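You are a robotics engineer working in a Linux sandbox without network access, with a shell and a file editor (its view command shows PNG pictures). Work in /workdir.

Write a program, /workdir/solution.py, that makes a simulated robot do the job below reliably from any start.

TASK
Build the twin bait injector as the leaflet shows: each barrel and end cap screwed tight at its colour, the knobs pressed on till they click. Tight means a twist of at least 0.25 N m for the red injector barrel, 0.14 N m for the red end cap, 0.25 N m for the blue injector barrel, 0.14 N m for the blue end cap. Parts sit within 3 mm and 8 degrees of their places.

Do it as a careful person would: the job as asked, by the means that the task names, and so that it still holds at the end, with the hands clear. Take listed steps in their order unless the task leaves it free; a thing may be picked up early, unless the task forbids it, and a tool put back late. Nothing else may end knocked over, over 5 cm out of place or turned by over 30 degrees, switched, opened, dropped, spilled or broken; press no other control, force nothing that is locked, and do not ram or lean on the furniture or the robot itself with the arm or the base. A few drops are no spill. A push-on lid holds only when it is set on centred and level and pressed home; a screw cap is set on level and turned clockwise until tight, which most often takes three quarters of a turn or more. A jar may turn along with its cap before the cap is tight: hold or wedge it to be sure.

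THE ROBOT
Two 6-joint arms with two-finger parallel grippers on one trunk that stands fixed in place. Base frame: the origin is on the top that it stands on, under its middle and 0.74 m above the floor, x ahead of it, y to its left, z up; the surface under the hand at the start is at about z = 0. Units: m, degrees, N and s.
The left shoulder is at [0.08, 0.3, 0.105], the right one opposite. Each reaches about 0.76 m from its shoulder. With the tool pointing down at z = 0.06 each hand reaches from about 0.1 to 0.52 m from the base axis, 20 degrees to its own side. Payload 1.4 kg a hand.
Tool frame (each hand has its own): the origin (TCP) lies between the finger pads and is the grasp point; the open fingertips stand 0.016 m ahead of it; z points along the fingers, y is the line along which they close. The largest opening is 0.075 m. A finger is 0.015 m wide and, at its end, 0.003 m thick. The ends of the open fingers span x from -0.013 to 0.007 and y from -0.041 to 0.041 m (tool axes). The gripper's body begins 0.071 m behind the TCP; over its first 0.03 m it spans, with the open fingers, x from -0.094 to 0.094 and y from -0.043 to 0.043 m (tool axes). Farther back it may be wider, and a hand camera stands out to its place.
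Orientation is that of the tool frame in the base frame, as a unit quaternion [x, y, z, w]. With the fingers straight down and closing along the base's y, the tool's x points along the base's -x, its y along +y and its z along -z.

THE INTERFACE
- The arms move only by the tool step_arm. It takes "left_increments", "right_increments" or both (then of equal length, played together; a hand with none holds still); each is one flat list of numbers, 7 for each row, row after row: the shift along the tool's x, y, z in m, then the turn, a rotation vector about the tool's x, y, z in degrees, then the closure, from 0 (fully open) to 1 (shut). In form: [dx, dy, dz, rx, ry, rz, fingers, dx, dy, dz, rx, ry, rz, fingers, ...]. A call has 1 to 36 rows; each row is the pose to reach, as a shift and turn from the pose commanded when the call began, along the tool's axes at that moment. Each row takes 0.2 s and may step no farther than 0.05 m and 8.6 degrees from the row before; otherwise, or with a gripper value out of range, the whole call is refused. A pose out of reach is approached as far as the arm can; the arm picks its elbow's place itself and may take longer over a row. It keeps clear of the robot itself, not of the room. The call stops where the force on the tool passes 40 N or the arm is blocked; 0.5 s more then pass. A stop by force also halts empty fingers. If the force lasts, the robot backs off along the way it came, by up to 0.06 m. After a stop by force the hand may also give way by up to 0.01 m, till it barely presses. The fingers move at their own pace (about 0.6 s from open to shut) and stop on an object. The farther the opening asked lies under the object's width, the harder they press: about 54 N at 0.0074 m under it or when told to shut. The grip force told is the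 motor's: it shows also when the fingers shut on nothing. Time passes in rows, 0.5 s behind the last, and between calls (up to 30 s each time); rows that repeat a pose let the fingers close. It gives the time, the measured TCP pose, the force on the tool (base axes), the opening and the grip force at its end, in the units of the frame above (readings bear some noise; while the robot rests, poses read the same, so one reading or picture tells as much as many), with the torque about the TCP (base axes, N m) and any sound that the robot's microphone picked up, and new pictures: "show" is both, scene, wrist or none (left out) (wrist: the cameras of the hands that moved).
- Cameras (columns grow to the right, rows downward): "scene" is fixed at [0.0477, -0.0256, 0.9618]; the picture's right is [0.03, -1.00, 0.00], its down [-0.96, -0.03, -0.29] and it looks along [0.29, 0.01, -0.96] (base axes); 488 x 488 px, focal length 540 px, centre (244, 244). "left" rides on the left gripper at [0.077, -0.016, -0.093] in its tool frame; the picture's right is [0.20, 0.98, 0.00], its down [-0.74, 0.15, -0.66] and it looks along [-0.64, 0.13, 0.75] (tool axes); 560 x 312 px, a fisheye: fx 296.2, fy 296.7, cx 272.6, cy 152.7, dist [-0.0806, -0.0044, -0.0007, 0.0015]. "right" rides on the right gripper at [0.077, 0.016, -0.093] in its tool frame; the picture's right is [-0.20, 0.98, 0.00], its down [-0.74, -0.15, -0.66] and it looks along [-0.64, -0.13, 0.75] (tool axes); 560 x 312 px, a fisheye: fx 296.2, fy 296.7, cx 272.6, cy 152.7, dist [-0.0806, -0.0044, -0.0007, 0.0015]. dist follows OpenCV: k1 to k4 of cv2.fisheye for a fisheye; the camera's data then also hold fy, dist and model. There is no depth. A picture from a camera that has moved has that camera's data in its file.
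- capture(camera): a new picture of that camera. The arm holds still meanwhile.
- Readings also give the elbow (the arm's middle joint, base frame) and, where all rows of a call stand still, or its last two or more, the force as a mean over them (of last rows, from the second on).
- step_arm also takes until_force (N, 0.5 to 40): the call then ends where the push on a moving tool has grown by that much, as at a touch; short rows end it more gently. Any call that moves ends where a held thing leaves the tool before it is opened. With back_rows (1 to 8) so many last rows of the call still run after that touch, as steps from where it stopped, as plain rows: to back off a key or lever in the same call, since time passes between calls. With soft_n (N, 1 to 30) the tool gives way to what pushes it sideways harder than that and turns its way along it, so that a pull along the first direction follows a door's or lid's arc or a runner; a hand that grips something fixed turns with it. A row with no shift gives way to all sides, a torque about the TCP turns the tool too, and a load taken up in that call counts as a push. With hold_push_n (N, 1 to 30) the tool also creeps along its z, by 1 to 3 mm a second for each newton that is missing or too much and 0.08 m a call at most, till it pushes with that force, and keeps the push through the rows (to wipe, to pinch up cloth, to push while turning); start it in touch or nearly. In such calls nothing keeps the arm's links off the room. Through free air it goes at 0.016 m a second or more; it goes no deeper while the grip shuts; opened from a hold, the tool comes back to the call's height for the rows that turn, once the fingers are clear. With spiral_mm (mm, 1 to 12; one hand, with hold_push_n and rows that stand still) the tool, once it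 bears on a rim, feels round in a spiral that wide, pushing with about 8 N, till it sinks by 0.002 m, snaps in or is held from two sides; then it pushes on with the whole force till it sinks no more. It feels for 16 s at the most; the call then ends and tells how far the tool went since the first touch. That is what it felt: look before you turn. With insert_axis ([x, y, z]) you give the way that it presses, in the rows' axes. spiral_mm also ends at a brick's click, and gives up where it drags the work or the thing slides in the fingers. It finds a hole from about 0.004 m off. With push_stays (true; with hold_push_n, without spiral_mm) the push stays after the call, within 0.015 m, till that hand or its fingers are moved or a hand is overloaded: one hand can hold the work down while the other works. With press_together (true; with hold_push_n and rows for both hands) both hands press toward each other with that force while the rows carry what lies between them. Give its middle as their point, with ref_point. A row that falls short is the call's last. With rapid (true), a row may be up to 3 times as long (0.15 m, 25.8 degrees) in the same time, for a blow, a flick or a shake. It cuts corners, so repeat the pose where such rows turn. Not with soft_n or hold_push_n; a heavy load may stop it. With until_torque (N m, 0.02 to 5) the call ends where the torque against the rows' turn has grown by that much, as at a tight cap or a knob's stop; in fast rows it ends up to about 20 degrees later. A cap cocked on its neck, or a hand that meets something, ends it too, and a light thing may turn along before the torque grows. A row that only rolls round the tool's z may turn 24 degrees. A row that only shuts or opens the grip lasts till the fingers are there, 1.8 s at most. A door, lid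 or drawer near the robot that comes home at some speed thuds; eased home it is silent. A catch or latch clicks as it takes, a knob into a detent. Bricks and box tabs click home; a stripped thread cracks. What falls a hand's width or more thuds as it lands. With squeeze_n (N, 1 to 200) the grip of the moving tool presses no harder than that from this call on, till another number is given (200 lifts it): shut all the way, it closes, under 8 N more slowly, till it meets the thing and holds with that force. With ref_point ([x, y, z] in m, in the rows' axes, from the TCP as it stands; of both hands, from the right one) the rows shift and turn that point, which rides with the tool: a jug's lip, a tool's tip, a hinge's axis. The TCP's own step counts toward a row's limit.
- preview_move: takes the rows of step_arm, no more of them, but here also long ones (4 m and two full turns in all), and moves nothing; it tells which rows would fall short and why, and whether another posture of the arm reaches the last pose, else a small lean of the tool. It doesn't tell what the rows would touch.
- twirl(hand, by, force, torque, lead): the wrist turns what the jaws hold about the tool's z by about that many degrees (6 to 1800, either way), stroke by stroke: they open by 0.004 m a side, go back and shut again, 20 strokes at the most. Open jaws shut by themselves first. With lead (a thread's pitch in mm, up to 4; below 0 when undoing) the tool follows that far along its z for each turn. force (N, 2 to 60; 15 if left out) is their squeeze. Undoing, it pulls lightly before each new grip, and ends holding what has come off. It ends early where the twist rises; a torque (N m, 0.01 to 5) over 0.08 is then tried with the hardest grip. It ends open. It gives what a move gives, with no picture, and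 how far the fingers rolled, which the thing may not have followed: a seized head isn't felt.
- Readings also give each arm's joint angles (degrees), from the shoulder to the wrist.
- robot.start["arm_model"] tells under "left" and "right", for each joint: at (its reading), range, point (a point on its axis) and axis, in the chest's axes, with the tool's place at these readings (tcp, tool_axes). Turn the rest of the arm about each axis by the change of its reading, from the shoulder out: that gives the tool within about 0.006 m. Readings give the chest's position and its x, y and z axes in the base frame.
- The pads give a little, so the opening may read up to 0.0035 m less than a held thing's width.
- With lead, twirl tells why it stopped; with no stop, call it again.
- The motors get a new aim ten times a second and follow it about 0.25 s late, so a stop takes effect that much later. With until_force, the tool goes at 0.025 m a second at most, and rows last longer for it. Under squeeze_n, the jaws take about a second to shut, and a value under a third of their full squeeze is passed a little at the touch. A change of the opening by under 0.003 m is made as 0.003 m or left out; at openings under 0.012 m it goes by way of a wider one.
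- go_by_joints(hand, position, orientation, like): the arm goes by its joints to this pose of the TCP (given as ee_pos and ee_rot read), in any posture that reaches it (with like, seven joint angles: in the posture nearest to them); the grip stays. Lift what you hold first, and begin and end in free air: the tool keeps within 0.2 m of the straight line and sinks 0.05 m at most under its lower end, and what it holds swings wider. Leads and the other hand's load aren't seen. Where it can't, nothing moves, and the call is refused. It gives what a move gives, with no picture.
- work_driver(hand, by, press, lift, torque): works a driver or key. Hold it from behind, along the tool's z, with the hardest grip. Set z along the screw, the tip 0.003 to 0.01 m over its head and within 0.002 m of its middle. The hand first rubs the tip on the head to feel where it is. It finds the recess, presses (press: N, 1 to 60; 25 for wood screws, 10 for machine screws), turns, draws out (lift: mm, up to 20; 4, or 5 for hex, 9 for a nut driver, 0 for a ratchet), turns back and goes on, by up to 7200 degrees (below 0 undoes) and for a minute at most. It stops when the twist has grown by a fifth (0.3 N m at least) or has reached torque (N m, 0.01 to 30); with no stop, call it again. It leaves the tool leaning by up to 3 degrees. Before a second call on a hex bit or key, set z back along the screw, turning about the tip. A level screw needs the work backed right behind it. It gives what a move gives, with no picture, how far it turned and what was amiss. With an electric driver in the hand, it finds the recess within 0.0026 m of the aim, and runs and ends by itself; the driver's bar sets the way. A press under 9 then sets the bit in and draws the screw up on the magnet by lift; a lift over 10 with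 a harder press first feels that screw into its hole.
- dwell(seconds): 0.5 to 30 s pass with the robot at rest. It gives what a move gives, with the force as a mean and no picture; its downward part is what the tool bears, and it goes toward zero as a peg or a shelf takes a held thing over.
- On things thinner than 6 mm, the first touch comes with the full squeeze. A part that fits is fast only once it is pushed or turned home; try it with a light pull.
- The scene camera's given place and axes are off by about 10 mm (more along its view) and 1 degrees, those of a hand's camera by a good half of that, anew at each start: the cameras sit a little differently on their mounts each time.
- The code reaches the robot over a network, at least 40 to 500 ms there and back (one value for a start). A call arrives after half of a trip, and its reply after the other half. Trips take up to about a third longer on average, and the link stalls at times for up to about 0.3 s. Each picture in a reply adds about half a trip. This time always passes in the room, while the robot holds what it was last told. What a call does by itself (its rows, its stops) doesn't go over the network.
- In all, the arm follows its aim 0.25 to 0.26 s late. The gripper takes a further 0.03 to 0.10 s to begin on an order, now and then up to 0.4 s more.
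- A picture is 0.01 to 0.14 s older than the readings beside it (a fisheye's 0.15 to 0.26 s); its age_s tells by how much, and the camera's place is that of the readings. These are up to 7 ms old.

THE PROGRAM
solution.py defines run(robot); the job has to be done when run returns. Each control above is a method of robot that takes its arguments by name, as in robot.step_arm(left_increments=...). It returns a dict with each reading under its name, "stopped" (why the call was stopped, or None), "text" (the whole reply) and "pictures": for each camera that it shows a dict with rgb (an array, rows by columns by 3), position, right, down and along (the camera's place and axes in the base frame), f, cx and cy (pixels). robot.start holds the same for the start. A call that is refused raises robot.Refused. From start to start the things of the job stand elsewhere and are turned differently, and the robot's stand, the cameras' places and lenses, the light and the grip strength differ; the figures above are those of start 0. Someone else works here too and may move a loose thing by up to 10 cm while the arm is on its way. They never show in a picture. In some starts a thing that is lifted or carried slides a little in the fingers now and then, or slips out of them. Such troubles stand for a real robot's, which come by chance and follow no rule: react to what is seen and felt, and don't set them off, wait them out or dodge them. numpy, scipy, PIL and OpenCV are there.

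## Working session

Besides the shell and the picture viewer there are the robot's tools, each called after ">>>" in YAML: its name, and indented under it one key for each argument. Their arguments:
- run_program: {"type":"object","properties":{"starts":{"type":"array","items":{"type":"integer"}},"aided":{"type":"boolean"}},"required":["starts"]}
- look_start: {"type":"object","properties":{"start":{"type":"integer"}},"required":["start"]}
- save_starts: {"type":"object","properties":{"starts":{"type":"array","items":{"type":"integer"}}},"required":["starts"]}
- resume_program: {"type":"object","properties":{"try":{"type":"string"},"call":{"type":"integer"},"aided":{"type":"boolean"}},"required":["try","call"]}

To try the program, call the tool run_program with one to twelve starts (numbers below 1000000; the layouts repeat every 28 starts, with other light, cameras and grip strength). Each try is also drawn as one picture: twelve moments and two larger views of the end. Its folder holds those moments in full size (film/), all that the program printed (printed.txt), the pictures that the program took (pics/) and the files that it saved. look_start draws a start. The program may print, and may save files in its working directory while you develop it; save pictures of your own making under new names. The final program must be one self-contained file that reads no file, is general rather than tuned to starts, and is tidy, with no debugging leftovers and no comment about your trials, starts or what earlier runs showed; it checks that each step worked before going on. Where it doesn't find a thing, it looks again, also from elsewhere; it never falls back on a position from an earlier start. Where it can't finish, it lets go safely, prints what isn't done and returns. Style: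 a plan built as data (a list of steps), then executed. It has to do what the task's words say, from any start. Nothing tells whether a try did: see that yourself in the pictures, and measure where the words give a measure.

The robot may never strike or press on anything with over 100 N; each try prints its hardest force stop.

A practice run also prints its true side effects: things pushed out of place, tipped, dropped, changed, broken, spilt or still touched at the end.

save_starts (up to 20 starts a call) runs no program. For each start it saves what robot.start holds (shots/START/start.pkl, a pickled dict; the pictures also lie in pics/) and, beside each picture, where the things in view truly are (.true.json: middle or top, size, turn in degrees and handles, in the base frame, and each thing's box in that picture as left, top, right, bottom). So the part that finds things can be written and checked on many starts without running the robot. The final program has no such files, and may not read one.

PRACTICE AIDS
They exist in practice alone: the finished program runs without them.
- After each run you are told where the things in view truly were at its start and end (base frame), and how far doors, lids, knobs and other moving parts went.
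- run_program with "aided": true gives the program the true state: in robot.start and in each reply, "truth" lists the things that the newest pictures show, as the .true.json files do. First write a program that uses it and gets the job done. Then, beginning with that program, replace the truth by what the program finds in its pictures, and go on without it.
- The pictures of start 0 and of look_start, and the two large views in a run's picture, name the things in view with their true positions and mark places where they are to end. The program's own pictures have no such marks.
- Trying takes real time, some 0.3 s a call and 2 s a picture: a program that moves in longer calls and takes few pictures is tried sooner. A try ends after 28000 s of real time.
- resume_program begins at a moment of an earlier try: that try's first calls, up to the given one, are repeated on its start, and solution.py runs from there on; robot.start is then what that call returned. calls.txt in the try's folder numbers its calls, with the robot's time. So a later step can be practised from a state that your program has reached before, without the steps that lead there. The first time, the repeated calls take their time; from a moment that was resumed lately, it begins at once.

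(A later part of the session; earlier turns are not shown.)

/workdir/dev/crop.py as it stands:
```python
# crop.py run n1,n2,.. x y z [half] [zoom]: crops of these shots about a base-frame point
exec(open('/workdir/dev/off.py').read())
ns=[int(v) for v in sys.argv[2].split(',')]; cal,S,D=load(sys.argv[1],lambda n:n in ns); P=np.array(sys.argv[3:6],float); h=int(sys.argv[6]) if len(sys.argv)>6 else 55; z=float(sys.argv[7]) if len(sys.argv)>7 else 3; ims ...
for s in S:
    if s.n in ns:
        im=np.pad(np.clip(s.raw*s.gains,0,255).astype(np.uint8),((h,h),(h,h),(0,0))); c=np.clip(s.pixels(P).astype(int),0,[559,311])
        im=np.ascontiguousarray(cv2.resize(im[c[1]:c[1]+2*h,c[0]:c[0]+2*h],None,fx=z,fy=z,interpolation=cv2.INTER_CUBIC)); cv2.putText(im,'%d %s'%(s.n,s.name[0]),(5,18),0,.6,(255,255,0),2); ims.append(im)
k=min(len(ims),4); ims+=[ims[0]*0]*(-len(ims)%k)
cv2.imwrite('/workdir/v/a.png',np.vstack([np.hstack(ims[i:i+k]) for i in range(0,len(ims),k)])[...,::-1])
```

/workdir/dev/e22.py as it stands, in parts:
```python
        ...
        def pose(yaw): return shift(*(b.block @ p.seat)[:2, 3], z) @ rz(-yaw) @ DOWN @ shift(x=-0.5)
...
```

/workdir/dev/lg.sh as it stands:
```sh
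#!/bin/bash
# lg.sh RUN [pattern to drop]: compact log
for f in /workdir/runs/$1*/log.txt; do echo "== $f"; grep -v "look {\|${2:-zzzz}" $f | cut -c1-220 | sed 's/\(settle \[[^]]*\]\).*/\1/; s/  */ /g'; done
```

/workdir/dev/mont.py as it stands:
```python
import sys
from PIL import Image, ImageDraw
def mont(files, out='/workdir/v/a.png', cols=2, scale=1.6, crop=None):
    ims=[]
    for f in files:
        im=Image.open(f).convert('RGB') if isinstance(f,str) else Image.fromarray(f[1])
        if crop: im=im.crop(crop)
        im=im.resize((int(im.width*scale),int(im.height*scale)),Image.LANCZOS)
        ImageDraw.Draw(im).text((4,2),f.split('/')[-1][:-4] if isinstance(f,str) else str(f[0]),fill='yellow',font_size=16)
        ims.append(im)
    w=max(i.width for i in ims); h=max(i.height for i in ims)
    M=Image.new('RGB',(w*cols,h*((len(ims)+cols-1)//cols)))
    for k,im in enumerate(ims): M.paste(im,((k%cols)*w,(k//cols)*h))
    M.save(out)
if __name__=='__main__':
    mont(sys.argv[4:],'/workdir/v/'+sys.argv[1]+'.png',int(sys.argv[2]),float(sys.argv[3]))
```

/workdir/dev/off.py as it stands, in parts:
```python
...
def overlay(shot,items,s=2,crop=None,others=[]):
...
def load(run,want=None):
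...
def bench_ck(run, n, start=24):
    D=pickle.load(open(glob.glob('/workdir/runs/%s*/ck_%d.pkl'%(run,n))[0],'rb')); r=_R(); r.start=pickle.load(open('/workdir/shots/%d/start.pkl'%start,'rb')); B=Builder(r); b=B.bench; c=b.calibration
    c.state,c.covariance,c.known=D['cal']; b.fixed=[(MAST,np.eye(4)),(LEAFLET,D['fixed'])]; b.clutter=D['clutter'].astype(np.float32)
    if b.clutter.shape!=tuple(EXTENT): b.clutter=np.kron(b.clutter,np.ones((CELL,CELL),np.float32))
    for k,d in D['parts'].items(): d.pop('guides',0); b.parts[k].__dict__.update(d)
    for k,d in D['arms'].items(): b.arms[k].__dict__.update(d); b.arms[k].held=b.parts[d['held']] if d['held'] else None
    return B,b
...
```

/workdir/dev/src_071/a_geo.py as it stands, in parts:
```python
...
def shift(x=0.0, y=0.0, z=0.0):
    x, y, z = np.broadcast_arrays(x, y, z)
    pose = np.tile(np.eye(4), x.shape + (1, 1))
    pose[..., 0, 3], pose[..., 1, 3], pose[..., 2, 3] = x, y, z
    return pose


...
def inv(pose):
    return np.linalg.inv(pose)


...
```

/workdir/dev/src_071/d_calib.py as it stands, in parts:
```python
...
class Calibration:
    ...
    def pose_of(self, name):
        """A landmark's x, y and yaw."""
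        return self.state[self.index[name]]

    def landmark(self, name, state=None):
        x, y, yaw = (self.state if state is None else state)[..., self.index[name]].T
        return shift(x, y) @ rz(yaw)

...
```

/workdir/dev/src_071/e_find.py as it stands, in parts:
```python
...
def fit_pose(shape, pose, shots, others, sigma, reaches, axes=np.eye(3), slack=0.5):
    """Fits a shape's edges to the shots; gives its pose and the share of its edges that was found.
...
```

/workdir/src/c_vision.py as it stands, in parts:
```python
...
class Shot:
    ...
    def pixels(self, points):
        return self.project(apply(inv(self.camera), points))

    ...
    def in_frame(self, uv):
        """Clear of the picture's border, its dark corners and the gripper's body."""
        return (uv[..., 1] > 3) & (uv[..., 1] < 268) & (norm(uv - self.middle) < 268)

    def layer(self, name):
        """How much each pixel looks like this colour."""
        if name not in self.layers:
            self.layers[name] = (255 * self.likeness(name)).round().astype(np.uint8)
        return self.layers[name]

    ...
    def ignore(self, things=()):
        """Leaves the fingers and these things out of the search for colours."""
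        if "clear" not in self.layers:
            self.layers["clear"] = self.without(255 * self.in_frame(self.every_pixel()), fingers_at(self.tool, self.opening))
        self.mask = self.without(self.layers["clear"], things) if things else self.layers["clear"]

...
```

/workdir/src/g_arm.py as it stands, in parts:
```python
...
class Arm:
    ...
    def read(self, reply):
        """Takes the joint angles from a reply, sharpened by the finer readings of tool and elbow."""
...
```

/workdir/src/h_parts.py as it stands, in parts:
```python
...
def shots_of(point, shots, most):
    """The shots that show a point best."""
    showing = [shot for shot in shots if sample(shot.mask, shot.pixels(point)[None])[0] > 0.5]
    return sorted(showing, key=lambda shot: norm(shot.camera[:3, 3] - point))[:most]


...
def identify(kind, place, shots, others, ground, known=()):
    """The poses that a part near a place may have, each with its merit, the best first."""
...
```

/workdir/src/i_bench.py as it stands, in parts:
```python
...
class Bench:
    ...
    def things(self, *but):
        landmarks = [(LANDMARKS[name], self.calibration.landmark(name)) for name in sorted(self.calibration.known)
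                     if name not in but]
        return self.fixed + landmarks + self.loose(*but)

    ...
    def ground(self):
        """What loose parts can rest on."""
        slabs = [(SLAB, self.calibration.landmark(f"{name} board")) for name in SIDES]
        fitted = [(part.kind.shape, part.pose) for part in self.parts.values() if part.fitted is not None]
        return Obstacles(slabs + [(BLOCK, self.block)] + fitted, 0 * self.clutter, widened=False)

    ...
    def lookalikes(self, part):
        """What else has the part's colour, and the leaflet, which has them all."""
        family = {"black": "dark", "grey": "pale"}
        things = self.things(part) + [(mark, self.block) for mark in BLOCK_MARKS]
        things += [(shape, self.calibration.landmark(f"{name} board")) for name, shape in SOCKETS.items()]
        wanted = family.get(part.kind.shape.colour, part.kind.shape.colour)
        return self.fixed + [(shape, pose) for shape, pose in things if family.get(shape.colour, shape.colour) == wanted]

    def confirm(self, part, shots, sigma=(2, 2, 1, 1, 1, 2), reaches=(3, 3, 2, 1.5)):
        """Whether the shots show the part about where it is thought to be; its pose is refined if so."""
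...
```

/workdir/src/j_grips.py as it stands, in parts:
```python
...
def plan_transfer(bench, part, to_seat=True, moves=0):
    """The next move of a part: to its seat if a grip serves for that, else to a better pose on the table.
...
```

```bash
cd /workdir; cat > dev/t1.py <<'E'
exec(open('/workdir/dev/off.py').read())
cal,S,D=load('074_start162',lambda n: 841<n<881 or 14<n<35)
print([(s.n,s.name[0]) for s in S])
P=np.array([264,280,24.])
L=[s.n for s in S if s.in_frame(s.pixels(P)) and (inv(s.camera)@[*P,1])[2]>0]
print(L)
import pickle
for n in (50,210,594):
    d=pickle.load(open('runs/074_start162/ck_%d.pkl'%n,'rb')); print(n,{k:(None if v['pose'] is None else v['pose'][:3,3].round().tolist()) for k,v in d['parts'].items()})
E
python3 dev/t1.py; dev/lg.sh 074_start162 "guides\|settle" | awk '$1<=250' | grep -v held | cut -c1-140 | head -70
```

```text
[(16, 'l'), (18, 'l'), (20, 'l'), (22, 'l'), (24, 'l'), (26, 'l'), (28, 'l'), (31, 'r'), (33, 'r'), (844, 'l'), (846, 'l'), (848, 'l'), (850, 'l'), (852, 'l'), (854, 'l'), (856, 'l'), (858, 'l'), (860, 'l'), (863, 'r'), (865, 'r'), (867, 'r'), (869, 'r'), (871, 'r'), (873, 'r'), (875, 'r'), (877, 'r'), (879, 'r')]
[16, 18, 20, 22, 24, 26, 28, 33, 844, 846, 848, 850, 856, 858, 860]
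50 {'red barrel': [516.0, 229.0, 19.0], 'red cap': [380.0, 272.0, 11.0], 'ring at red': [318.0, 323.0, 21.0], 'rod at red': [442.0, 249.0, 12.0], 'blue barrel': [470.0, -207.0, 33.0], 'blue cap': [341.0, -220.0, 11.0], 'ring at blue': [280.0, -229.0, 21.0], 'rod at blue': [390.0, -134.0, 12.0], 'brace': [261.0, 284.0, 21.0], 'link': [217.0, -201.0, 20.0], 'insert at red': [464.0, 378.0, -2.0], 'knob at red': [317.0, 186.0, 1.0], 'insert at blue': [468.0, -132.0, -0.0], 'knob at blue': [331.0, -182.0, 24.0]}
210 {'red barrel': [516.0, 229.0, 19.0], 'red cap': [380.0, 272.0, 11.0], 'ring at red': [207.0, -5.0, 32.0], 'rod at red': [442.0, 249.0, 12.0], 'blue barrel': [470.0, -207.0, 33.0], 'blue cap': [341.0, -220.0, 11.0], 'ring at blue': [280.0, -229.0, 21.0], 'rod at blue': [390.0, -134.0, 12.0], 'brace': [261.0, 284.0, 21.0], 'link': [217.0, -201.0, 20.0], 'insert at red': [208.0, -5.0, 38.0], 'knob at red': [317.0, 186.0, 1.0], 'insert at blue': [208.0, 63.0, 38.0], 'knob at blue': [331.0, -182.0, 24.0]}
594 {'red barrel': [518.0, 227.0, 21.0], 'red cap': [383.0, 270.0, 11.0], 'ring at red': [208.0, -5.0, 33.0], 'rod at red': [445.0, 247.0, 12.0], 'blue barrel': [460.0, -206.0, 29.0], 'blue cap': [353.0, -334.0, -1.0], 'ring at blue': [209.0, 63.0, 34.0], 'rod at blue': [319.0, -467.0, -2.0], 'brace': None, 'link': [266.0, -382.0, 1.0], 'insert at red': [208.0, -5.0, 38.0], 'knob at red': [319.0, 185.0, -1.0], 'insert at blue': [209.0, 64.0, 38.0], 'knob at blue': [240.0, -493.0, 1.0]}
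 0 0 1 STEP look around
 4 5 1 ahead left 0.25
 8 10 1 ahead right 0.36
 50 86 15 seek red barrel 0.72 [515.85 229.19 19.46]
 50 86 17 seek red cap 0.83 [379.92 271.57 11.38]
 50 86 18 seek blue barrel 0.66 [ 469.8 -207.1 32.76]
 50 86 19 seek blue cap 0.73 [ 340.95 -219.59 11.11]
 50 86 21 seek insert at red 0.6 [464.14 378.38 -1.61]
 50 86 24 seek knob at red 0.87 [317.39 185.63 0.62]
 50 86 27 seek insert at blue 0.5 [ 467.97 -132.42 -0.28]
 50 86 29 seek knob at blue 0.63 [ 330.82 -182.3 23.59]
 50 86 30 CHECKPOINT 50 look around 205
 50 86 30 STEP bring block
 50 86 30 block left [ -20. 0. 31. -177.78 0. 28.16] [425.95 43.86 112.36] [210. 30. 24. 0. 0. 90.]
 52 118 30 reconsider left 0.61 0.67 False [-0.71 0.44 -0.86 0.08 -0.05 -0.04]
 58 138 30 set down [207.18 28.49 89.74]
 62 145 31 reconsider left 0.66 0.71 False [-0.75 0.37 -0.87 0.08 -0.04 -0.06]
 63 145 32 reconsider left 0.66 0.71 False [-0.59 0.45 -0.76 0.06 -0.05 -0.03]
 63 145 32 CHECKPOINT 63 bring block 211
 63 145 32 STEP study block
 65 149 33 reconsider left 0.54 0.77 True [ 1.11 -0.1 -0.46 -0.13 0.01 -0. ]
 67 154 34 reconsider left 0.11 0.74 True [-2.06 5.44 -0.35 0.46 -1.13 -0.35]
 69 162 36 reconsider left 0.7 0.91 True [-0.32 -1.55 0.35 0.02 0.14 -0.08]
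 72 172 37 reconsider right 0.71 0.82 False [-0.54 -1.48 -0.47 0.07 0.17 0.1 ]
 74 176 38 reconsider right 0.69 0.86 True [ 0.67 -0.23 0.41 -0.07 0.03 0.05]
 76 183 40 reconsider right 0.7 0.8 False [-0.54 -0.01 -0.05 0.05 -0. -0.02]
 76 183 40 CHECKPOINT 76 study block 215
 76 183 40 STEP fit insert at red
 81 196 41 inspect insert at red 2 0.59 0.42 [453.46 387.8 1.39] 2.58 -149.44
 81 196 42 plan insert at red left 1.97 True [207.65 -4.89 40.8 ] [ 0.5 0. 25. 0. 180. 0. ]
 83 202 42 take insert at red 0.82 [-0. 0. -0.] [-0.47 0.45 -0.65]
 89 218 42 gripped 17.0 12.7 17.8 [ 0.45 0. -2.04 0. 0.01 0. ]
 99 239 45 reconsider left 0.73 0.76 False [-0.01 -0.57 0.1 0. 0.07 -0.02]
 108 263 45 dipped 11 -4.58 [-1.8 0.33 -0.1 0.12 0.6 -0.1 ]
 109 265 45 lowered -1.27 [-1.3 0.82 -0.06 0.2 -0. -0.25]
 113 269 46 check insert at red 0.81 [ 0.78 -0.18 0.25 -0.48 -0.96 -0.04] 
 114 275 46 CHECKPOINT 114 fit insert at red 234
 114 275 46 STEP fit insert at blue
 119 287 48 inspect insert at blue 2 0.68 0.43 [ 466.16 -137.75 0.67] 2.8 159.02
 119 287 49 plan insert at blue right 1.27 True [208.29 62.87 40.8 ] [ 1.81 0. 25.94 -0. -175. -0. ]
 121 292 49 take insert at blue 0.78 [-0. 0. 0.] [ 0.13 0.76 -0.4 ]
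 127 308 49 gripped 16.8 13.5 17.8 [-0.79 0. -2.21 0. 0.1 0. ]
 143 342 52 dipped 11 -5.06 [ 0.06 0.68 0.03 0.5 0.85 -0.3 ]
 144 343 52 lowered -2.6 [ 0.31 -0.16 0.01 0.18 0.56 -0.1 ]
 148 347 52 check insert at blue 0.67 [-0.11 0.37 -0.33 2.58 -0.42 -0. ] 
 149 353 52 CHECKPOINT 149 fit insert at blue 239
 149 353 52 STEP fit ring at red
 154 365 54 inspect ring at red 2 0.85 0 [316.78 324.2 21.27] 0.53 -166.09
 154 365 54 plan ring at red left 2.68 True [208.22 -4.8 58.2 ] [ 0.5 -14.7 16.7 -0. -180. -0. ]
 156 370 55 take ring at red 0.84 [-0. 0. 0.] [ 0.12 -0.76 -0.04]
 161 381 55 gripped 6.1 11.6 6.6 [ 0. 0. -0. 0. 0. -179.99]
 184 432 57 worked 3.9 0.0
 188 436 57 check ring at red 0.67 [ 0.36 0.54 8. 20.35 8.99 0.13] 
 191 442 62 check ring at red 0.62 [ 0.22 0.51 7.79 19.65 10.93 -0.12] 
 200 470 67 levelled [ 0.2 -1.46 2.85]
 201 472 67 levelled [ 0.23 -1.57 0.02]
 202 474 67 levelled [-0.34 -1.74 -2.77]
 204 477 67 pressed [ 0.16 -1.58 -8.21]
 205 479 67 pressed [ 0.47 -1.95 -12.85]
 206 482 67 pressed [ 0.42 -1.96 -13.08]
 209 484 68 check ring at red 0.68 [ 0.09 0.56 -1.2 -1.46 -2.7 -0.02] 
 210 489 68 CHECKPOINT 210 fit ring at red 242
 210 489 68 STEP fit ring at blue
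 215 502 70 inspect ring at blue 2 0.78 0 [ 278.52 -231.45 20.62] 0.47 122.57
 215 502 70 make room rod at blue 0.73
 219 510 71 inspect rod at blue 2 0.71 0.3 [ 388.72 -137.55 12.59] 0.57 151.26
 221 515 73 take rod at blue 0.7 [-0. 0. 0.] [-0.7 0.31 0.24]
 224 523 73 gripped 10.9 23.3 11.8 [-1.13 0. -0.43 0. 0.23 0. ]
 237 551 75 inspect ring at blue 2 0.82 0 [ 278.57 -231.49 20.67] 0.36 143.29
 237 551 75 make room blue cap 0.43
```

```bash
cd /workdir; python3 dev/crop.py 074_start162 18,20,22,844,846,848,858,860 264 280 24 70 2.2; cat > dev/t1.py <<'E'
exec(open('/workdir/dev/off.py').read())
cal,S,D=load('074_start162',lambda n: 841<n<881)
B,b=bench_ck('074_start162',841)
p=b.parts['brace']
p.pose=b.calibration.landmark('left board')@p.home
print(p.pose[:3,3])
for s in S: s.ignore()
sh=shots_of(p.centre,S,5); print([s.n for s in sh])
print(b.confirm(p,S),p.score,p.pose[:3,3])
for s in sh:
    print(s.n, fit_pose(p.kind.shape,p.pose,[s],b.things(p),(2,2,1,1,1,2),(3,3,2,1.5))[1])
for s in S: s.ignore(b.lookalikes(p))
print(identify(p.kind,p.centre,shots_of(p.centre,S,4),b.things(p),b.ground(),[p.pose])[:2])
ims=[overlay(s,[(p.kind.shape,p.pose)],2,130) for s in sh]
ims2=[]
for s in sh:
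    c=s.pixels(p.centre).astype(int); l=np.pad(np.dstack([s.layer('black'),s.mask//2,s.layer('black')]),((65,65),(65,65),(0,0)))[c[1]:c[1]+130,c[0]:c[0]+130]; ims2.append(cv2.resize(l,None,fx=2,fy=2))
cv2.imwrite('v/b.png',np.vstack([np.hstack(ims),np.hstack(ims2)])[...,::-1])
E
python3 dev/t1.py
```

```text
[447.79 284.82  20.  ]
[858, 860, 844, 856, 846]
False 0.3183673469387755 [447.79 284.82  20.  ]
858 0.4177777777777778
860 0.34375
844 0.3115942028985507
856 0.3230088495575221
846 0.2962962962962963
[(np.float64(-0.052272429977158974), array([[  0.93,  -0.36,   0.03, 350.89],
       [  0.36,   0.93,   0.1 , 309.48],
       [ -0.07,  -0.09,   0.99,   9.96],
       [  0.  ,   0.  ,   0.  ,   1.  ]])), (np.float64(-0.07391469289342344), array([[  0.63,  -0.78,  -0.01, 359.51],
       [  0.77,   0.62,   0.12, 308.31],
       [ -0.09,  -0.09,   0.99,  13.94],
       [  0.  ,   0.  ,   0.  ,   1.  ]]))]
```

```bash
cd /workdir; cat src/j_grips.py src/f_room.py
```

```text
# ---------------------------------------------------------------- choosing grips

PAD = ConvexHull([(-5.2, 15.5), (6.5, 15.8), (6.7, -60), (-70, -60)]).equations
PAD_POINTS = [(0.5, 6), (0.5, 11), (-4, 9), (3, 12)]
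RING_WALL, RING_ASIDE = 6.6, 14.7
HAND_CORNERS = {side: np.vstack([solid[ConvexHull(solid).vertices][::1 if len(solid) < 30 else 6] for solid in gripper_body(side)])
                for side in (1, -1)}


class Handling:
    """How parts of a kind are gripped and fitted.

    Bands are the (radius, from, to) of the stretches that the fingers can press on. The part is
    clear of everything at `entry` above its seat, passes its tight fits at the `gates`, where it has
    `play` to each side, and is let go at `drop`, held with the tool at most `tilt` off its axis.
    Until it is screwed or pressed home, it rests `proud` of its seat.
    """

    def __init__(self, bands, squeeze, entry, gates, play, tilt, drop=0.0, proud=0.0, slack=0, step=2.0):
        self.bands, self.squeeze, self.entry, self.gates, self.play = bands, squeeze, entry, gates, play
        self.tilt, self.drop, self.proud, self.slack, self.step = tilt, drop, proud, slack, step


HANDLING = {
    "insert": Handling([(8.9, 11, 19), (4.9, 1, 11)], 15, entry=11, gates=[11], play=1.2, tilt=45, drop=3, slack=5),
    "ring": Handling([], 200, entry=25, gates=[], play=0.8, tilt=0, drop=25),
    "barrel": Handling([(19.2, 29.6, 41.7), (16.35, 0, 29.6), (16.35, 41.7, 85)], 30, entry=19, gates=[11], play=1.2, tilt=0,
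                       drop=3, proud=4.6, step=6.0),
    "brace": Handling([(22, 0, 8)], 25, entry=43, gates=[43], play=0.7, tilt=20),
    "rod": Handling([(12.5, 0, 12), (5.9, 12, 92)], 25, entry=65.5, gates=[65.5], play=0.6, tilt=40, step=8.0),
    "cap": Handling([(20.8, 0.4, 16)], 20, entry=55, gates=[26, 10], play=1.0, tilt=30, drop=4.4, proud=4.4, slack=20),
    "link": Handling([(9.9, 0, 8)], 25, entry=18, gates=[18], play=0.7, tilt=30),
    "knob": Handling([(12, 5, 17)], 30, entry=10, gates=[10], play=0.6, tilt=35, drop=3, slack=12)}


def inside_pad(points):
    """How far points in the tool's frame lie within the outline of a finger."""
    return -np.max(points[..., [0, 2]] @ PAD[:, :2].T + PAD[:, 2], -1)


def wall_grips(on_peg, slope):
    """A ring stays round only if it is taken by its wall; one that stands at a slope, by its highest stretch.

    On its peg there is next to no wall for the inner finger, so the outer one leans down to meet it.
    """
    lean, depths = (15, [0]) if on_peg else (slope, [0.5, 1.5, 2.5, 3.5]) if slope else (0, [-0.8, 0.2, 1.2])
    side, depth = (grid.ravel() for grid in np.meshgrid([-1, 1], depths))
    tools = shift(0.5, side * RING_ASIDE, 2.2) @ DOWN @ rx(side * lean) @ shift(z=depth - 15.7)
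    return inv(tools), np.full(len(side), RING_WALL), np.full(len(side), slope), 2.4 + depth / 2


def edge_grips(kind):
    """A bar that stands on its edge is taken by its faces."""
    half_width = kind.shape.corners[:, 1].max()
    roll, lean, depth = (grid.ravel() for grid in np.meshgrid([0, 180], [-20, 0, 20], [7, 10]))
    tools = shift(0, half_width - depth, kind.height / 2) @ rx(90) @ rz(roll) @ ry(lean) @ shift(z=-15.7)
    return inv(tools), np.full(len(roll), kind.height), np.full(len(roll), 90), depth / 5 - np.abs(lean) / 40


def grip_options(kind):
    """The sound ways to hold a part: its poses in the tool's frame, the widths, the tilts and the merits."""
    handling, options = HANDLING[kind.name], []
    tilts = np.arange(-50, 51, 5) if kind.symmetric else np.arange(-175, 181, 5)
    longest = min(max(high - low for _, low, high in handling.bands), 22)
    for radius, low, high in handling.bands:
        heights = np.arange(low + 0.25, high, 0.5)
        wider = [[x * np.sqrt(r * r - radius * radius), 0, z] for r, z0, z1 in handling.bands if r > radius
                 for x in np.linspace(-1, 1, 7) for z in (z0, z1)]
        for x, z in PAD_POINTS:
            for height in np.arange(high + 2, low - 2.1, -handling.step):
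                grips = shift(x, 0, z) @ ry(180 + tilts) @ shift(z=-height)
                line = apply(grips, heights[:, None] * UP)
                contact = 0.5 * np.sum((inside_pad(line) > 1) & (line[..., 2] > -10), 1)
                sound = contact >= min(4, 0.37 * (high - low))
                if wider:
                    sound &= inside_pad(apply(grips, wider)).max(1) < -2
                merits = (3 * np.minimum(contact / longest, 1) - abs(height - kind.shape.centre[2]) / 60
                          - norm(np.array([x - 0.5, z - 8])) / 8)
                for along in (0,) if kind.round else (0, -15, 15, -30, 30):
                    options.append((grips[sound] @ shift(along), np.full(sound.sum(), 2 * radius), tilts[sound],
                                    merits[sound] - abs(along) / 15))
    columns = [np.concatenate(column) for column in zip(*options)]
    off_the_palm = apply(columns[0], kind.rim)[..., 2].min(1) > -58
    return [column[off_the_palm] for column in columns]


class Station:
    """A pose in which an arm is to take or leave a part, coming from `rise` above it.

    The part may have any spin that looks the same, and may be left `slack` degrees askew to settle
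    by itself. At a seat the camera should be able to watch it from a good angle.
    """

    def __init__(self, arm, kind, pose, obstacles, rise=25, slack=0, watch=False):
        self.arm, self.kind, self.pose, self.obstacles = arm, kind, pose, obstacles
        self.rise, self.slack, self.watch = rise, slack, watch
        spin, askew = np.meshgrid(np.arange(0, 360, 10 if kind.round else 180), np.unique([-slack, 0, slack]))
        self.poses = pose @ rz(spin.ravel()) @ ry(askew.ravel())
        self.poses[:, 2, 3] += apply(pose, kind.rim)[:, 2].min() - apply(self.poses, kind.rim)[..., 2].min(1)
        self.losses = 1.5 * (askew.ravel() != 0)

    def moved_to(self, pose):
        return Station(self.arm, self.kind, pose, self.obstacles, self.rise, self.slack, self.watch)

    def promise(self, grips, widths):
        """For each grip and each spin of the part, the merit of the arm's posture; minus infinity for none."""
        if len(grips) > 100:
            return np.vstack([self.promise(grips[k:k + 100], widths[k:k + 100]) for k in range(0, len(grips), 100)])
        tools = self.poses @ inv(grips)[:, None]
        merits, gaps = np.full(tools.shape[:2], -np.inf), np.zeros(tools.shape[:2])
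        grip, spin = np.nonzero(tools[..., 2, 2] < -0.45)
        tips = apply(tools[grip, spin], HAND_CORNERS[self.arm.side])
        gaps[grip, spin] = np.min(tips[..., 2] - self.obstacles.height(tips), 1)
        grip, spin = np.nonzero(gaps > 3)
        for side in (1, -1):
            tips = apply(tools[grip, spin] @ shift(y=side * (widths[grip] / 2 + 1.5)), FINGER_TIP * [1, 0, 1])
            free = np.all(tips[..., 2] > self.obstacles.height(tips) + 1, 1)
            grip, spin = grip[free], spin[free]
        tools = tools[grip, spin]
        q = self.arm.joints(np.stack([tools, shift(z=self.rise) @ tools]))
        room = np.minimum(joint_room(q), q[..., 2] - 28).min(0)
        merit = -np.maximum(12 - room, 0) / 5 - (1 + tools[:, 2, 2]) * 3 - np.abs(q[0, :, 5]) / 200 - self.losses[spin]
        merit -= 1.5 * ramp(gaps[grip, spin], 16, 6)
        if self.watch:
            slant = angle_between(apply(tools, MOUNTS[self.arm.name][:3, 3]) - self.pose[:3, 3], UP)
            merit -= np.maximum(np.abs(slant - 45) - 12, 0) / 6
        merits[grip, spin] = np.where(room > 3, merit, -np.inf)
        return merits

    def best(self, grip, width, promise, headroom=1.8):
        """The merit, the part's pose and the jaws' opening of the best way to be here with this grip."""
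        best = (-np.inf, None, None)
        spins = np.argsort(-promise)[:np.sum(np.isfinite(promise))]
        for gap, loss in ((4, 0.0),) if self.kind.name == "ring" else ((8, 0.0), (5, 0.6), (3, 2.0)):
            spins = spins[promise[spins] - loss > best[0]]
            if len(spins):
                q, opening = self.arm.joints(self.poses[spins] @ inv(grip)), min(width + 2 * gap, OPEN)
                room = self.arm.room(q, hand_cloud(self.arm.side, opening), self.obstacles, headroom)
                merits = promise[spins] - loss - np.interp(room, [0, 1, 2, 4, 7, 11], [1e3, 5, 2.5, 1, 0.3, 0])
                if merits.max() > max(best[0], -100):
                    best = merits.max(), self.poses[spins[merits.argmax()]], opening
        return best

    def ease(self, grips, widths, merits):
        """The merit of taking the part here with the best of the most promising grips."""
        promise = self.promise(grips, widths)
        return max(merits[k] + self.best(grips[k], widths[k], promise[k])[0] for k in np.argsort(-merits - promise.max(1))[:6])


class Transfer:
    """A way for an arm to carry a part: the grip, where and how far open it is taken, and where it goes."""

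    def __init__(self, merit=-np.inf, arm=None, grip=None, width=None, start=None, opening=None, sink=None):
        self.merit, self.arm, self.grip, self.width = merit, arm, grip, width
        self.start, self.opening, self.sink = start, opening, sink


def best_transfer(grips, widths, merits, from_here, source, sink, best):
    """The better of `best` and the best transfer from the source to the sink."""
    kept = merits + from_here.max(1) > best.merit
    grips, widths, merits, from_here = grips[kept], widths[kept], merits[kept], from_here[kept]
    to_there = sink.promise(grips, widths)
    bounds = merits + from_here.max(1) + to_there.max(1)
    for k in np.argsort(-bounds)[:120]:
        if bounds[k] <= best.merit + 0.25:
            break
        taking, start, opening = source.best(grips[k], widths[k], from_here[k])
        if merits[k] + taking + to_there[k].max() > best.merit:
            merit = merits[k] + taking + sink.best(grips[k], widths[k], to_there[k])[0]
            if merit > best.merit:
                best = Transfer(merit, source.arm, grips[k], widths[k], start, opening, sink)
    return best


def free_spots(arm, obstacles, count):
    """Places on the bare table that have room around them and are handy for the arm."""
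    room, away = obstacles.distances(1), GRID - [60, 300 * arm.side]
    merit = np.minimum(room, 75) / 15 - np.abs(norm(away) - 300) / 60 - np.maximum(np.abs(heading(away)) - 45, 0) / 20
    merit[(room < 35) | (GRID[..., 0] < 140) | (obstacles.distances(200) < 130) | (GRID[..., 1] * arm.side < 0)] = -np.inf
    spots = []
    while len(spots) < count and np.isfinite(merit.max()):
        spots.append(GRID[np.unravel_index(merit.argmax(), merit.shape)])
        merit[norm(GRID - spots[-1]) < 90] = -np.inf
    return spots


def resting(kind, spot, way, tilt):
    """The pose of a part just above a spot on the table; a bar is tilted about its length."""
    pose = shift(*spot) @ rz(way) @ (ry if kind.round else rx)(tilt) @ shift(*-kind.shape.centre)
    return shift(z=0.5 - apply(pose, kind.shape.corners)[:, 2].min()) @ pose


def ways_to_lie(kind, tilt):
    return range(0, 360, 45) if tilt % 180 else (0,) if kind.round else (0, 60, 120)


def seat_station(arm, part, seat, obstacles):
    handling = HANDLING[part.kind.name]
    return Station(arm, part.kind, shift(z=handling.drop) @ seat, obstacles, handling.entry - handling.drop + 10, watch=True)


def plan_transfer(bench, part, to_seat=True, moves=0):
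    """The next move of a part: to its seat if a grip serves for that, else to a better pose on the table.

    A part that is upside down is first laid on its side, which is less welcome after each move; one on
    its side is stood up. A bar on its edge is leaned over so far that it falls flat.
    """
    kind, obstacles, best = part.kind, bench.obstacles(part), Transfer()
    part.pose = shift(z=max(0.3 - apply(part.pose, kind.rim)[:, 2].min(), 0)) @ part.pose
    slope = angle_between(part.pose[:3, 2], UP)
    if kind.name == "ring":
        home = bench.calibration.landmark(f"{part.side} board") @ part.home
        on_peg = norm(part.pose[:3, 3] - home[:3, 3]) < 4 and slope < 8
        if on_peg:
            part.pose = shift(*part.pose[:2, 3], home[2, 3])
        slope *= slope > 26
        (grips, widths, tilts, merits), rests = wall_grips(on_peg, slope), [(slope, 5)]
    elif kind.round:
        (grips, widths, tilts, merits), rests = grip_options(kind), [(0, 5), (90, 13 + 3 * moves)]
        if kind.name == "insert" and slope > kind.rests[-1] + 10:
            rests.insert(1, (kind.rests[-1], 9))
    else:
        (grips, widths, tilts, merits), rests = (edge_grips(kind), [(52, 5)]) if slope > 55 else (grip_options(kind), [(0, 5)])
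    sources = [Station(arm, kind, part.pose, obstacles) for arm in bench.arms_for(part.centre)]
    sources = [(source, source.promise(grips, widths) - 1.5 * rank + bench.whim(len(source.poses)))
               for rank, source in enumerate(sources)]
    fitting = np.where(np.abs(tilts) <= HANDLING[kind.name].tilt, merits - np.abs(tilts) / 25, -np.inf)
    for source, from_here in sources if to_seat else ():
        sink = seat_station(source.arm, part, bench.seat(part), obstacles)
        best = best_transfer(grips, widths, fitting, from_here, source, sink, best)
    for tilt, loss in rests:
        lying, next_grips = tilt and not kind.symmetric, np.abs(np.abs(tilts) - (tilt - 38)) < 9
        for source, from_here in sources if best.merit < 2 - loss else ():
            for spot, way in product(free_spots(source.arm, obstacles, 3), ways_to_lie(kind, tilt)):
                there = (source.arm, kind, resting(kind, spot, way, tilt), obstacles)
                sink = Station(*there, slack=15 if tilt == 90 else HANDLING[kind.name].slack)
                onward = Station(*there).ease(grips[next_grips], widths[next_grips], merits[next_grips]) if lying else 0
                best = best_transfer(grips, widths, merits + onward - loss, from_here, source, sink, best)
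    if best.arm is None:
        raise NoWay(f"no grip was found for the {part.name}")
    return best


# ---------------------------------------------------------------- keeping clear


class Obstacles:
    """A height map of the table top, widened by each of several margins."""
    MARGINS = (0, 1, 2, 4, 7, 11, 16)
    STEP = 0.05

    def __init__(self, things, clutter, widened=True):
        heights = clutter.copy()
        for shape, pose in things:
            for solid in shape.solids:
                self.draw(heights, apply(pose, solid) - [*CORNER, 0])
        self.maps = [np.ceil(heights / self.STEP).astype(np.uint16)]
        for step in np.diff(self.MARGINS) if widened else ():
            disc = norm(np.moveaxis(np.indices((2 * step + 1,) * 2), 0, -1) - step) < step + 0.3
            self.maps.append(cv2.dilate(self.maps[-1], disc.astype(np.uint8)))

    def draw(self, heights, corners):
        low = np.clip(corners[:, :2].min(0).astype(int), 0, EXTENT - 1)
        high = np.clip(corners[:, :2].max(0).astype(int) + 2, 1, EXTENT)
        patch = heights[low[0]:high[0], low[1]:high[1]]
        cells = np.argwhere(np.ones(patch.shape)) + low
        outline = ConvexHull(corners[:, :2]).equations
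        inside = (cells @ outline[:, :2].T + outline[:, 2]).max(1) < 0.3
        roofs = np.unique(ConvexHull(corners).equations.round(4), axis=0)
        roofs = roofs[roofs[:, 2] > 0.02]
        top = (-(cells @ roofs[:, :2].T + roofs[:, 3] - 0.4) / roofs[:, 2]).min(1)
        np.maximum(patch, (np.minimum(top, corners[:, 2].max()) * inside).reshape(patch.shape), out=patch)

    def cells(self, points):
        x, y = (np.clip(points[..., axis] - CORNER[axis] + 0.5, 0, EXTENT[axis] - 1).astype(np.int32)
                for axis in (0, 1))
        return x * EXTENT[1] + y

    def height(self, points, margin=0):
        return self.maps[self.MARGINS.index(margin)].ravel()[self.cells(points)] * self.STEP

    def distances(self, height):
        """For each place of the grid, the distance to the nearest thing that is at least so high."""
        free = (self.height(GRID) < height).astype(np.uint8)
        return np.minimum(cv2.distanceTransform(free, cv2.DIST_L2, 5), 1000) * CELL

    def clearance(self, clouds, headroom):
        """The sideways room of each cloud of points, when lowered by the headroom; -1 where it has none."""
        cells, z = self.cells(clouds).ravel(), (clouds[..., 2] - headroom).ravel() / self.STEP
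        room, close = np.full(len(clouds), float(self.MARGINS[-1])), np.arange(len(cells))
        for heights, less in zip(self.maps[::-1], self.MARGINS[-2::-1] + (-1,)):
            close = close[z[close] < heights.ravel()[cells[close]]]
            room[close // clouds.shape[1]] = less
        return room


def hand_cloud(side, opening):
    jaw = FINGER_SKIN + [0, opening / 2, 0]
    return np.vstack([jaw, jaw * [1, -1, 1], BODY_SKIN[side]])


def link_cloud(side, q):
    frames = chain(side, q)
    return np.concatenate([apply(frames[link], points) for link, points in LINK_SKINS.items()], -2)
```

```bash
cd /workdir; cat > dev/t1.py <<'E'
exec(open('/workdir/dev/off.py').read())
B,b=bench_ck('074_start162',210)
p=b.parts['ring at blue']
p.pose=shift(278.5,-231.4,20.6)
home=b.calibration.landmark('right board')@p.home
print('home',home[:3,3], 'board',b.calibration.pose_of('right board'),b.calibration.pose_of('left board'))
for n in (50,76,594,841):
    _,b2=bench_ck('074_start162',n); print(n,b2.calibration.pose_of('right board'),b2.calibration.pose_of('left board'),(b2.calibration.landmark('right board')@p.home)[:3,3])
for pos in ((278.5,-231.4,20.6),(279.5,-230,20.6)):
    p.pose=shift(*pos)
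    try: t=plan_transfer(b,p); print(t.merit,t.sink.watch)
    except NoWay as e: print(e)
E
python3 dev/t1.py
```

```text
home [ 277.16 -225.08   21.  ] board [ 305.79 -182.08  278.99] [353.59 266.83 270.87]
50 [ 308.54 -186.06  279.2 ] [353.15 285.57 270.95] [ 280.06 -229.16   21.  ]
76 [ 307.   -182.33  279.23] [353.64 266.81 270.93] [ 278.55 -225.45   21.  ]
594 [ 302.4  -189.47  278.79] [356.38 284.19  90.33] [ 273.62 -232.37   21.  ]
841 [ 303.39 -179.29  278.77] [355.8  284.17  90.4 ] [ 274.6  -222.18   21.  ]
no grip was found for the ring at blue
no grip was found for the ring at blue
```

```bash
cd /workdir; cat src/d_calib.py; grep "look {" runs/074_start162/log.txt | head -48 | cut -c1-150
```

```text
# ---------------------------------------------------------------- calibration

SHOULDER = np.eye(6)[1]
FRICTION = np.array([0.3, 0.85, 0.8, 0.7, 0.62, 0.52])
LANDMARKS = {"block": BLOCK, "left board": board_shape(1), "right board": board_shape(-1)}


def leaning_back(torques):
    """From 0 to 1, how far an arm's weight has tipped its shoulder over to the other side of its play."""
    return ramp(torques[..., 1], 0.4, -0.6)


class Calibration:
    """One joint estimate of the arms' errors and of where the block and the boards stand.

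    An arm's errors are its joints' offsets, their sag under weight and their play, its base's
    place and its camera's mount. Every picture that shows a landmark refines them.
    """
    ARM_MEAN = np.ravel([[0, 0.5, 0, 0, 0, 0], [0, 0.01, 0.1, 0.6, 1.1, 0], [-0.17, -0.06, -0.03, -0.05, -0.03, -0.07],
                         [0, 0, 0, 0, -0.7, 0], [0, 0, 0, 0, 0, 0]])
    ARM_SIGMA = np.ravel([[1.3, 1.3, 1.3, 2.5, 2.5, 2.5], [0.001, 0.03, 0.05, 0.3, 0.4, 0.3], [0.05] * 6,
                          [3, 3, 3, 0.4, 0.5, 0.1], [4, 4, 6, 0.4, 0.4, 0.4]])
    WOBBLE = np.array([0.3, 0.3, 0.3, 0.08, 0.08, 0.08])

    def __init__(self):
        sizes = {"left": 30, "right": 30, **{name: 3 for name in LANDMARKS}}
        ends = np.cumsum(list(sizes.values()))
        self.index = {name: np.arange(end - size, end) for (name, size), end in zip(sizes.items(), ends)}
        self.state, self.covariance = np.zeros(ends[-1]), np.eye(ends[-1])
        for name in SIDES:
            self.reset(name, self.ARM_MEAN, self.ARM_SIGMA)
        self.known = set()

    def reset(self, name, mean, sigma):
        index = self.index[name]
        self.state[index] = mean
        self.covariance[index], self.covariance[:, index] = 0, 0
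        self.covariance[index, index] = np.square(sigma)

    def loosen(self, name, sigma):
        self.covariance[self.index[name], self.index[name]] += np.square(sigma)

    def set_landmark(self, name, x, y, yaw, sigma):
        self.reset(name, (x, y, yaw), sigma)
        self.known.add(name)

    def pose_of(self, name):
        """A landmark's x, y and yaw."""
        return self.state[self.index[name]]

    def landmark(self, name, state=None):
        x, y, yaw = (self.state if state is None else state)[..., self.index[name]].T
        return shift(x, y) @ rz(yaw)

    def joint_error(self, name, q, strain, state):
        errors, torques = state[..., self.index[name]], weight_torques(SIDES[name], q)
        return (errors[..., :6] + errors[..., 6:12] * torques + errors[..., 12:18] * np.clip(strain / FRICTION, -1, 1)
                - 0.9 * SHOULDER * leaning_back(torques)[..., None])

    def base(self, name, state):
        shoulder = shift(60, 300 * SIDES[name])
        return shoulder @ twist(state[..., self.index[name][18:24]]) @ inv(shoulder)

    def tool(self, name, q, strain=0.0, state=None):
        """Where the tool truly is at these joint readings."""
        state = self.state if state is None else state
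        return self.base(name, state) @ forward(SIDES[name], q + self.joint_error(name, q, strain, state))

    def joints(self, name, tool):
        """The joint readings at which the tool truly has this pose."""
        q = inverse(SIDES[name], inv(self.base(name, self.state)) @ tool)
        return q - self.joint_error(name, q, 0.0, self.state)

    def mount(self, name, state=None):
        return MOUNTS[name] @ twist((self.state if state is None else state)[..., self.index[name][24:]])

    def place(self, shot, state, wobble=np.zeros(6)):
        """The tool's and the camera's pose for a shot; the wobble is what the errors leave unexplained."""
        tool = self.tool(shot.name, shot.q, shot.strain, state) @ twist(wobble)
        return tool, tool @ self.mount(shot.name, state)

    def nearby(self, state):
        """The state itself, then the state with each entry nudged."""
        return state + 1e-3 * np.vstack([np.zeros(len(state)), np.eye(len(state))])

    def fit_fingers(self, shot):
        """Learns the camera's mount from the outline of the dark fingers before a bright background."""
        lines = [(FINGER_OUTLINE * [1, side, 1] + [0, side * shot.opening / 2, 0])[::side] for side in (1, -1)]
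        samples = [(p, unit(b - a)) for line in lines for a, b in zip(line, line[1:]) for p in along(a, b, 2.5)]
        points, tangents = (np.array(column) for column in zip(*samples))
        state, prior = self.state.copy(), np.linalg.inv(self.covariance)
        for reach in (30, 20, 10, 5, 3, 2):
            views = inv(self.mount(shot.name, self.nearby(state)))
            uv = shot.project(apply(views, points))
            normal = unit(shot.project(apply(views[0], points + 0.1 * tangents)) - uv[0])[:, ::-1] * [1, -1]
            steps = np.arange(-reach - 1, reach + 1.1, 0.5)
            profile = shot.colours(uv[0][:, None] + steps[:, None] * normal[:, None]).mean(2)
            contrast = profile[:, 2:] - profile[:, :-2]
            if reach > 3:
                contrast *= 600 / (np.maximum(profile[:, :-2], 0) + 10) ** 1.5
            offset, strength = best_peaks(contrast, steps[1:-1], 2 * reach)
            found = (strength > 8) & shot.in_frame(uv[0])
            rows = np.sum((uv[1:] - uv[0]) * normal, 2).T / 1e-3
            step, information = robust_step([(rows[found], offset[found])], prior, state - self.state, reach)
            state += step
        support = np.sum(np.abs(offset[found]) < 1) / shot.in_frame(uv[0]).sum()
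        if support > 0.6:
            self.state, self.covariance = state, np.linalg.inv(information)
        return support

    def update(self, shots, things):
        """Fits the landmarks in the shots and settles the shots' poses.

        Things are (shape, pose) that may hide landmarks. Each shot is told, for each landmark that is
        well in its sight, what share of its edges was found.
        """
        pairs = []
        for shot in shots:
            shot.shares = {}
            shot.settle(*self.place(shot, self.state))
            others = [(shape, inv(shot.camera) @ pose) for shape, pose in things + fingers_at(shot.tool, shot.opening)]
            for name in sorted(self.known):
                view = inv(shot.camera) @ self.landmark(name)
                if norm(view[:3, 3]) < 450 and len(shot.visible_edges(LANDMARKS[name], view, others)[0]) > 35:
                    pairs.append((shot, name, others))
        self.absorb(shots, pairs)
        if len(shots) == 1 and shots[0].shares.get("block", 1) < 0.75 and self.reconsider(pairs[0]):
            self.absorb(shots, pairs)

    def absorb(self, shots, pairs):
        """Takes in what the (shot, landmark, screens) show, leaving out those that do not fit."""
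        while pairs:
            unknowns, information, found = self.fit_landmarks(shots, pairs, self.covariance)
            for (shot, name, _), share in zip(pairs, found):
                shot.shares[name] = share
            if min(found) > 0.55:
                count = len(self.state)
                self.state, self.covariance = unknowns[:count], np.linalg.inv(information)[:count, :count]
                for shot, wobble in zip(shots, unknowns[count:].reshape(-1, 6)):
                    shot.settle(*self.place(shot, self.state, wobble))
                break
            pairs = [pair for pair, share in zip(pairs, found) if share > min(min(found) + 0.1, 0.55)]

    def reconsider(self, pair):
        """The edges of a landmark that fits poorly may have been mixed up; true if a place close by fits clearly better."""
        shot, name, _ = pair
        doubts, arm = np.zeros(len(self.state)), self.index[shot.name]
        doubts[arm[:24]] = self.ARM_SIGMA[:24] * np.repeat([0.4, 0.5, 0, 1], 6)
        doubts[self.index[name]], doubts[self.index[f"{shot.name} board"]] = (1, 1, 0.7), (3, 3, 1)
        covariance, starts = self.covariance + np.diag(doubts ** 2), np.tile(self.state, (10, 1))
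        starts[1:, arm[18:21]] += apply(rz(np.arange(0, 360, 40)), [9, 0, 0])
        unknowns, _, (share,) = max((self.fit_landmarks([shot], [pair], covariance, start) for start in starts), key=lambda fit: fit[2])
        better = share > max(shot.shares[name] + 0.12, 0.7)
        log("   reconsider", shot.name, shot.shares[name], share, better, (unknowns[:len(doubts)] - self.state)[np.r_[arm[18:21], self.index[name]]])
        if better:
            self.state, self.covariance = unknowns[:len(doubts)], covariance
        return better

    def fit_landmarks(self, shots, pairs, doubts, start=None):
        """The state and the shots' wobbles that fit best, their information, and the share found for each pair."""
        count = len(self.state)
        mean = np.concatenate([self.state, np.zeros(6 * len(shots))])
        wobbles = [self.WOBBLE * (1 + 5 * leaning_back(weight_torques(SIDES[shot.name], shot.q))) for shot in shots]
        covariance = np.diag(np.concatenate([np.zeros(count), *wobbles]) ** 2)
        covariance[:count, :count] = doubts
        unknowns, prior = mean.copy(), np.linalg.inv(covariance)
        if start is not None:
            unknowns[:count] = start

        def measure(shot, name, others, reach):
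            columns = np.concatenate([np.arange(count), count + 6 * shots.index(shot) + np.arange(6)])
            states = self.nearby(unknowns[columns])
            views = inv(self.place(shot, states, states[:, count:])[1]) @ self.landmark(name, states)
            change = np.zeros((6, len(unknowns)))
            change[:, columns] = untwist(inv(views[0]) @ views[1:]).T / 1e-3
            rows, offsets, sought = shot.edges(LANDMARKS[name], views[0], reach, others)
            return rows @ change, offsets, sought

        rows = np.vstack([measure(*pair, 6)[0] for pair in pairs])
        doubt = np.sqrt(np.percentile(np.sum(rows @ covariance * rows, 1), 90)) if len(rows) else 10
        for reach in [r for r in (30, 24, 18, 12, 8) if r < (4 * doubt if start is None else 10)] + [5, 3, 2, 1.5]:
            found = [measure(*pair, reach) for pair in pairs]
            step, information = robust_step([group[:2] for group in found], prior, unknowns - mean, reach)
            unknowns += step
        return unknowns, information, [np.sum(np.abs(offsets) < 0.7) / max(sought, 30) for _, offsets, sought in found]
  52   118   30   look {'block': 0.61, 'right board': 0.93} [425.43  44.65 112.36]
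  62   145   31   look {'block': 0.66, 'right board': 0.97} [207.95  30.2   89.86]
  63   145   32   look {'block': 0.66, 'right board': 0.96} [207.92  30.11  89.89]
  65   149   33   look {'block': 0.5, 'right board': 0.75} [207.76  30.15  89.9 ]
  67   154   35   look {'block': 0.51, 'right board': 0.88} [208.16  29.    89.59]
  69   162   36   look {'block': 0.88, 'left board': 0.8, 'right board': 0.93} [206.48  29.02  89.9 ]
  72   172   37   look {'block': 0.71} [207.18  29.57  89.67]
  74   176   38   look {'block': 0.82, 'left board': 0.66, 'right board': 0.86} [207.65  29.64  89.73]
  76   183   40   look {'block': 0.7, 'left board': 0.22, 'right board': 0.63} [207.72  29.36  89.89]
  79   191   40   look {} [207.72  29.36  89.89]
  81   196   41   look {} [207.72  29.36  89.89]
  83   202   42   look {} [207.72  29.36  89.89]
  91   221   42   look {} [207.72  29.36  89.89]
  94   228   43   look {'block': 0.78, 'right board': 0.86} [208.06  28.57  89.81]
  96   234   44   look {'block': 0.9, 'right board': 0.41} [208.08  28.55  89.81]
  99   239   45   look {'block': 0.73, 'right board': 0.82} [208.15  28.59  89.78]
 100   239   45   look {'block': 0.91, 'right board': 0.31} [208.15  28.57  89.77]
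 112   269   45   look {'block': 0.81, 'right board': 0.93} [208.18  28.67  89.85]
 113   269   46   look {'block': 0.94, 'right board': 0.33} [208.19  28.62  89.82]
 117   283   47   look {} [208.19  28.62  89.82]
 119   287   47   look {} [208.19  28.62  89.82]
 121   292   49   look {} [208.19  28.62  89.82]
 129   310   49   look {} [208.19  28.62  89.82]
 132   315   50   look {'block': 0.83} [208.61  28.6   89.63]
 134   322   51   look {'block': 0.8, 'left board': 0.45} [208.41  29.19  89.67]
 137   327   51   look {'block': 0.85} [208.42  29.18  89.66]
 138   327   51   look {'block': 0.86, 'left board': 0.46} [208.43  29.32  89.67]
 147   347   52   look {'block': 0.88} [208.61  29.31  89.59]
 148   347   52   look {'block': 0.9, 'left board': 0.44} [208.46  29.45  89.6 ]
 152   361   53   look {} [208.46  29.45  89.6 ]
 154   365   54   look {} [208.46  29.45  89.6 ]
 156   370   55   look {'left board': 0.31} [208.46  29.45  89.6 ]
 164   385   55   look {'left board': 0.31} [208.46  29.45  89.6 ]
 167   391   55   look {'block': 0.84, 'right board': 0.86} [208.39  28.66  89.67]
 169   398   56   look {'block': 0.93} [208.31  28.65  89.67]
 172   402   57   look {'block': 0.83, 'right board': 0.83} [208.19  28.59  89.71]
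 173   402   57   look {'block': 0.94} [208.16  28.59  89.71]
 187   436   57   look {'block': 0.86, 'right board': 0.79} [208.13  28.69  89.77]
 188   436   57   look {'block': 0.99} [208.1   28.66  89.78]
 189   436   58   look {'block': 0.85, 'right board': 0.79} [208.11  28.69  89.78]
 191   442   61   look {'block': 0.95} [208.15  28.66  89.76]
 194   450   63   look {'block': 0.81, 'right board': 0.91} [208.16  28.72  89.74]
 196   459   67   look {'block': 0.92, 'right board': 0.09} [208.27  28.75  89.72]
 208   484   67   look {'block': 0.89, 'right board': 0.91} [208.12  29.17  89.77]
 209   484   68   look {'block': 0.96, 'right board': 0.06} [208.14  29.21  89.74]
 213   496   69   look {'right board': 0.24} [208.14  29.21  89.74]
 215   502   70   look {'block': 0.97, 'right board': 0.44} [208.15  29.18  89.74]
 217   506   70   look {} [208.15  29.18  89.74]
```

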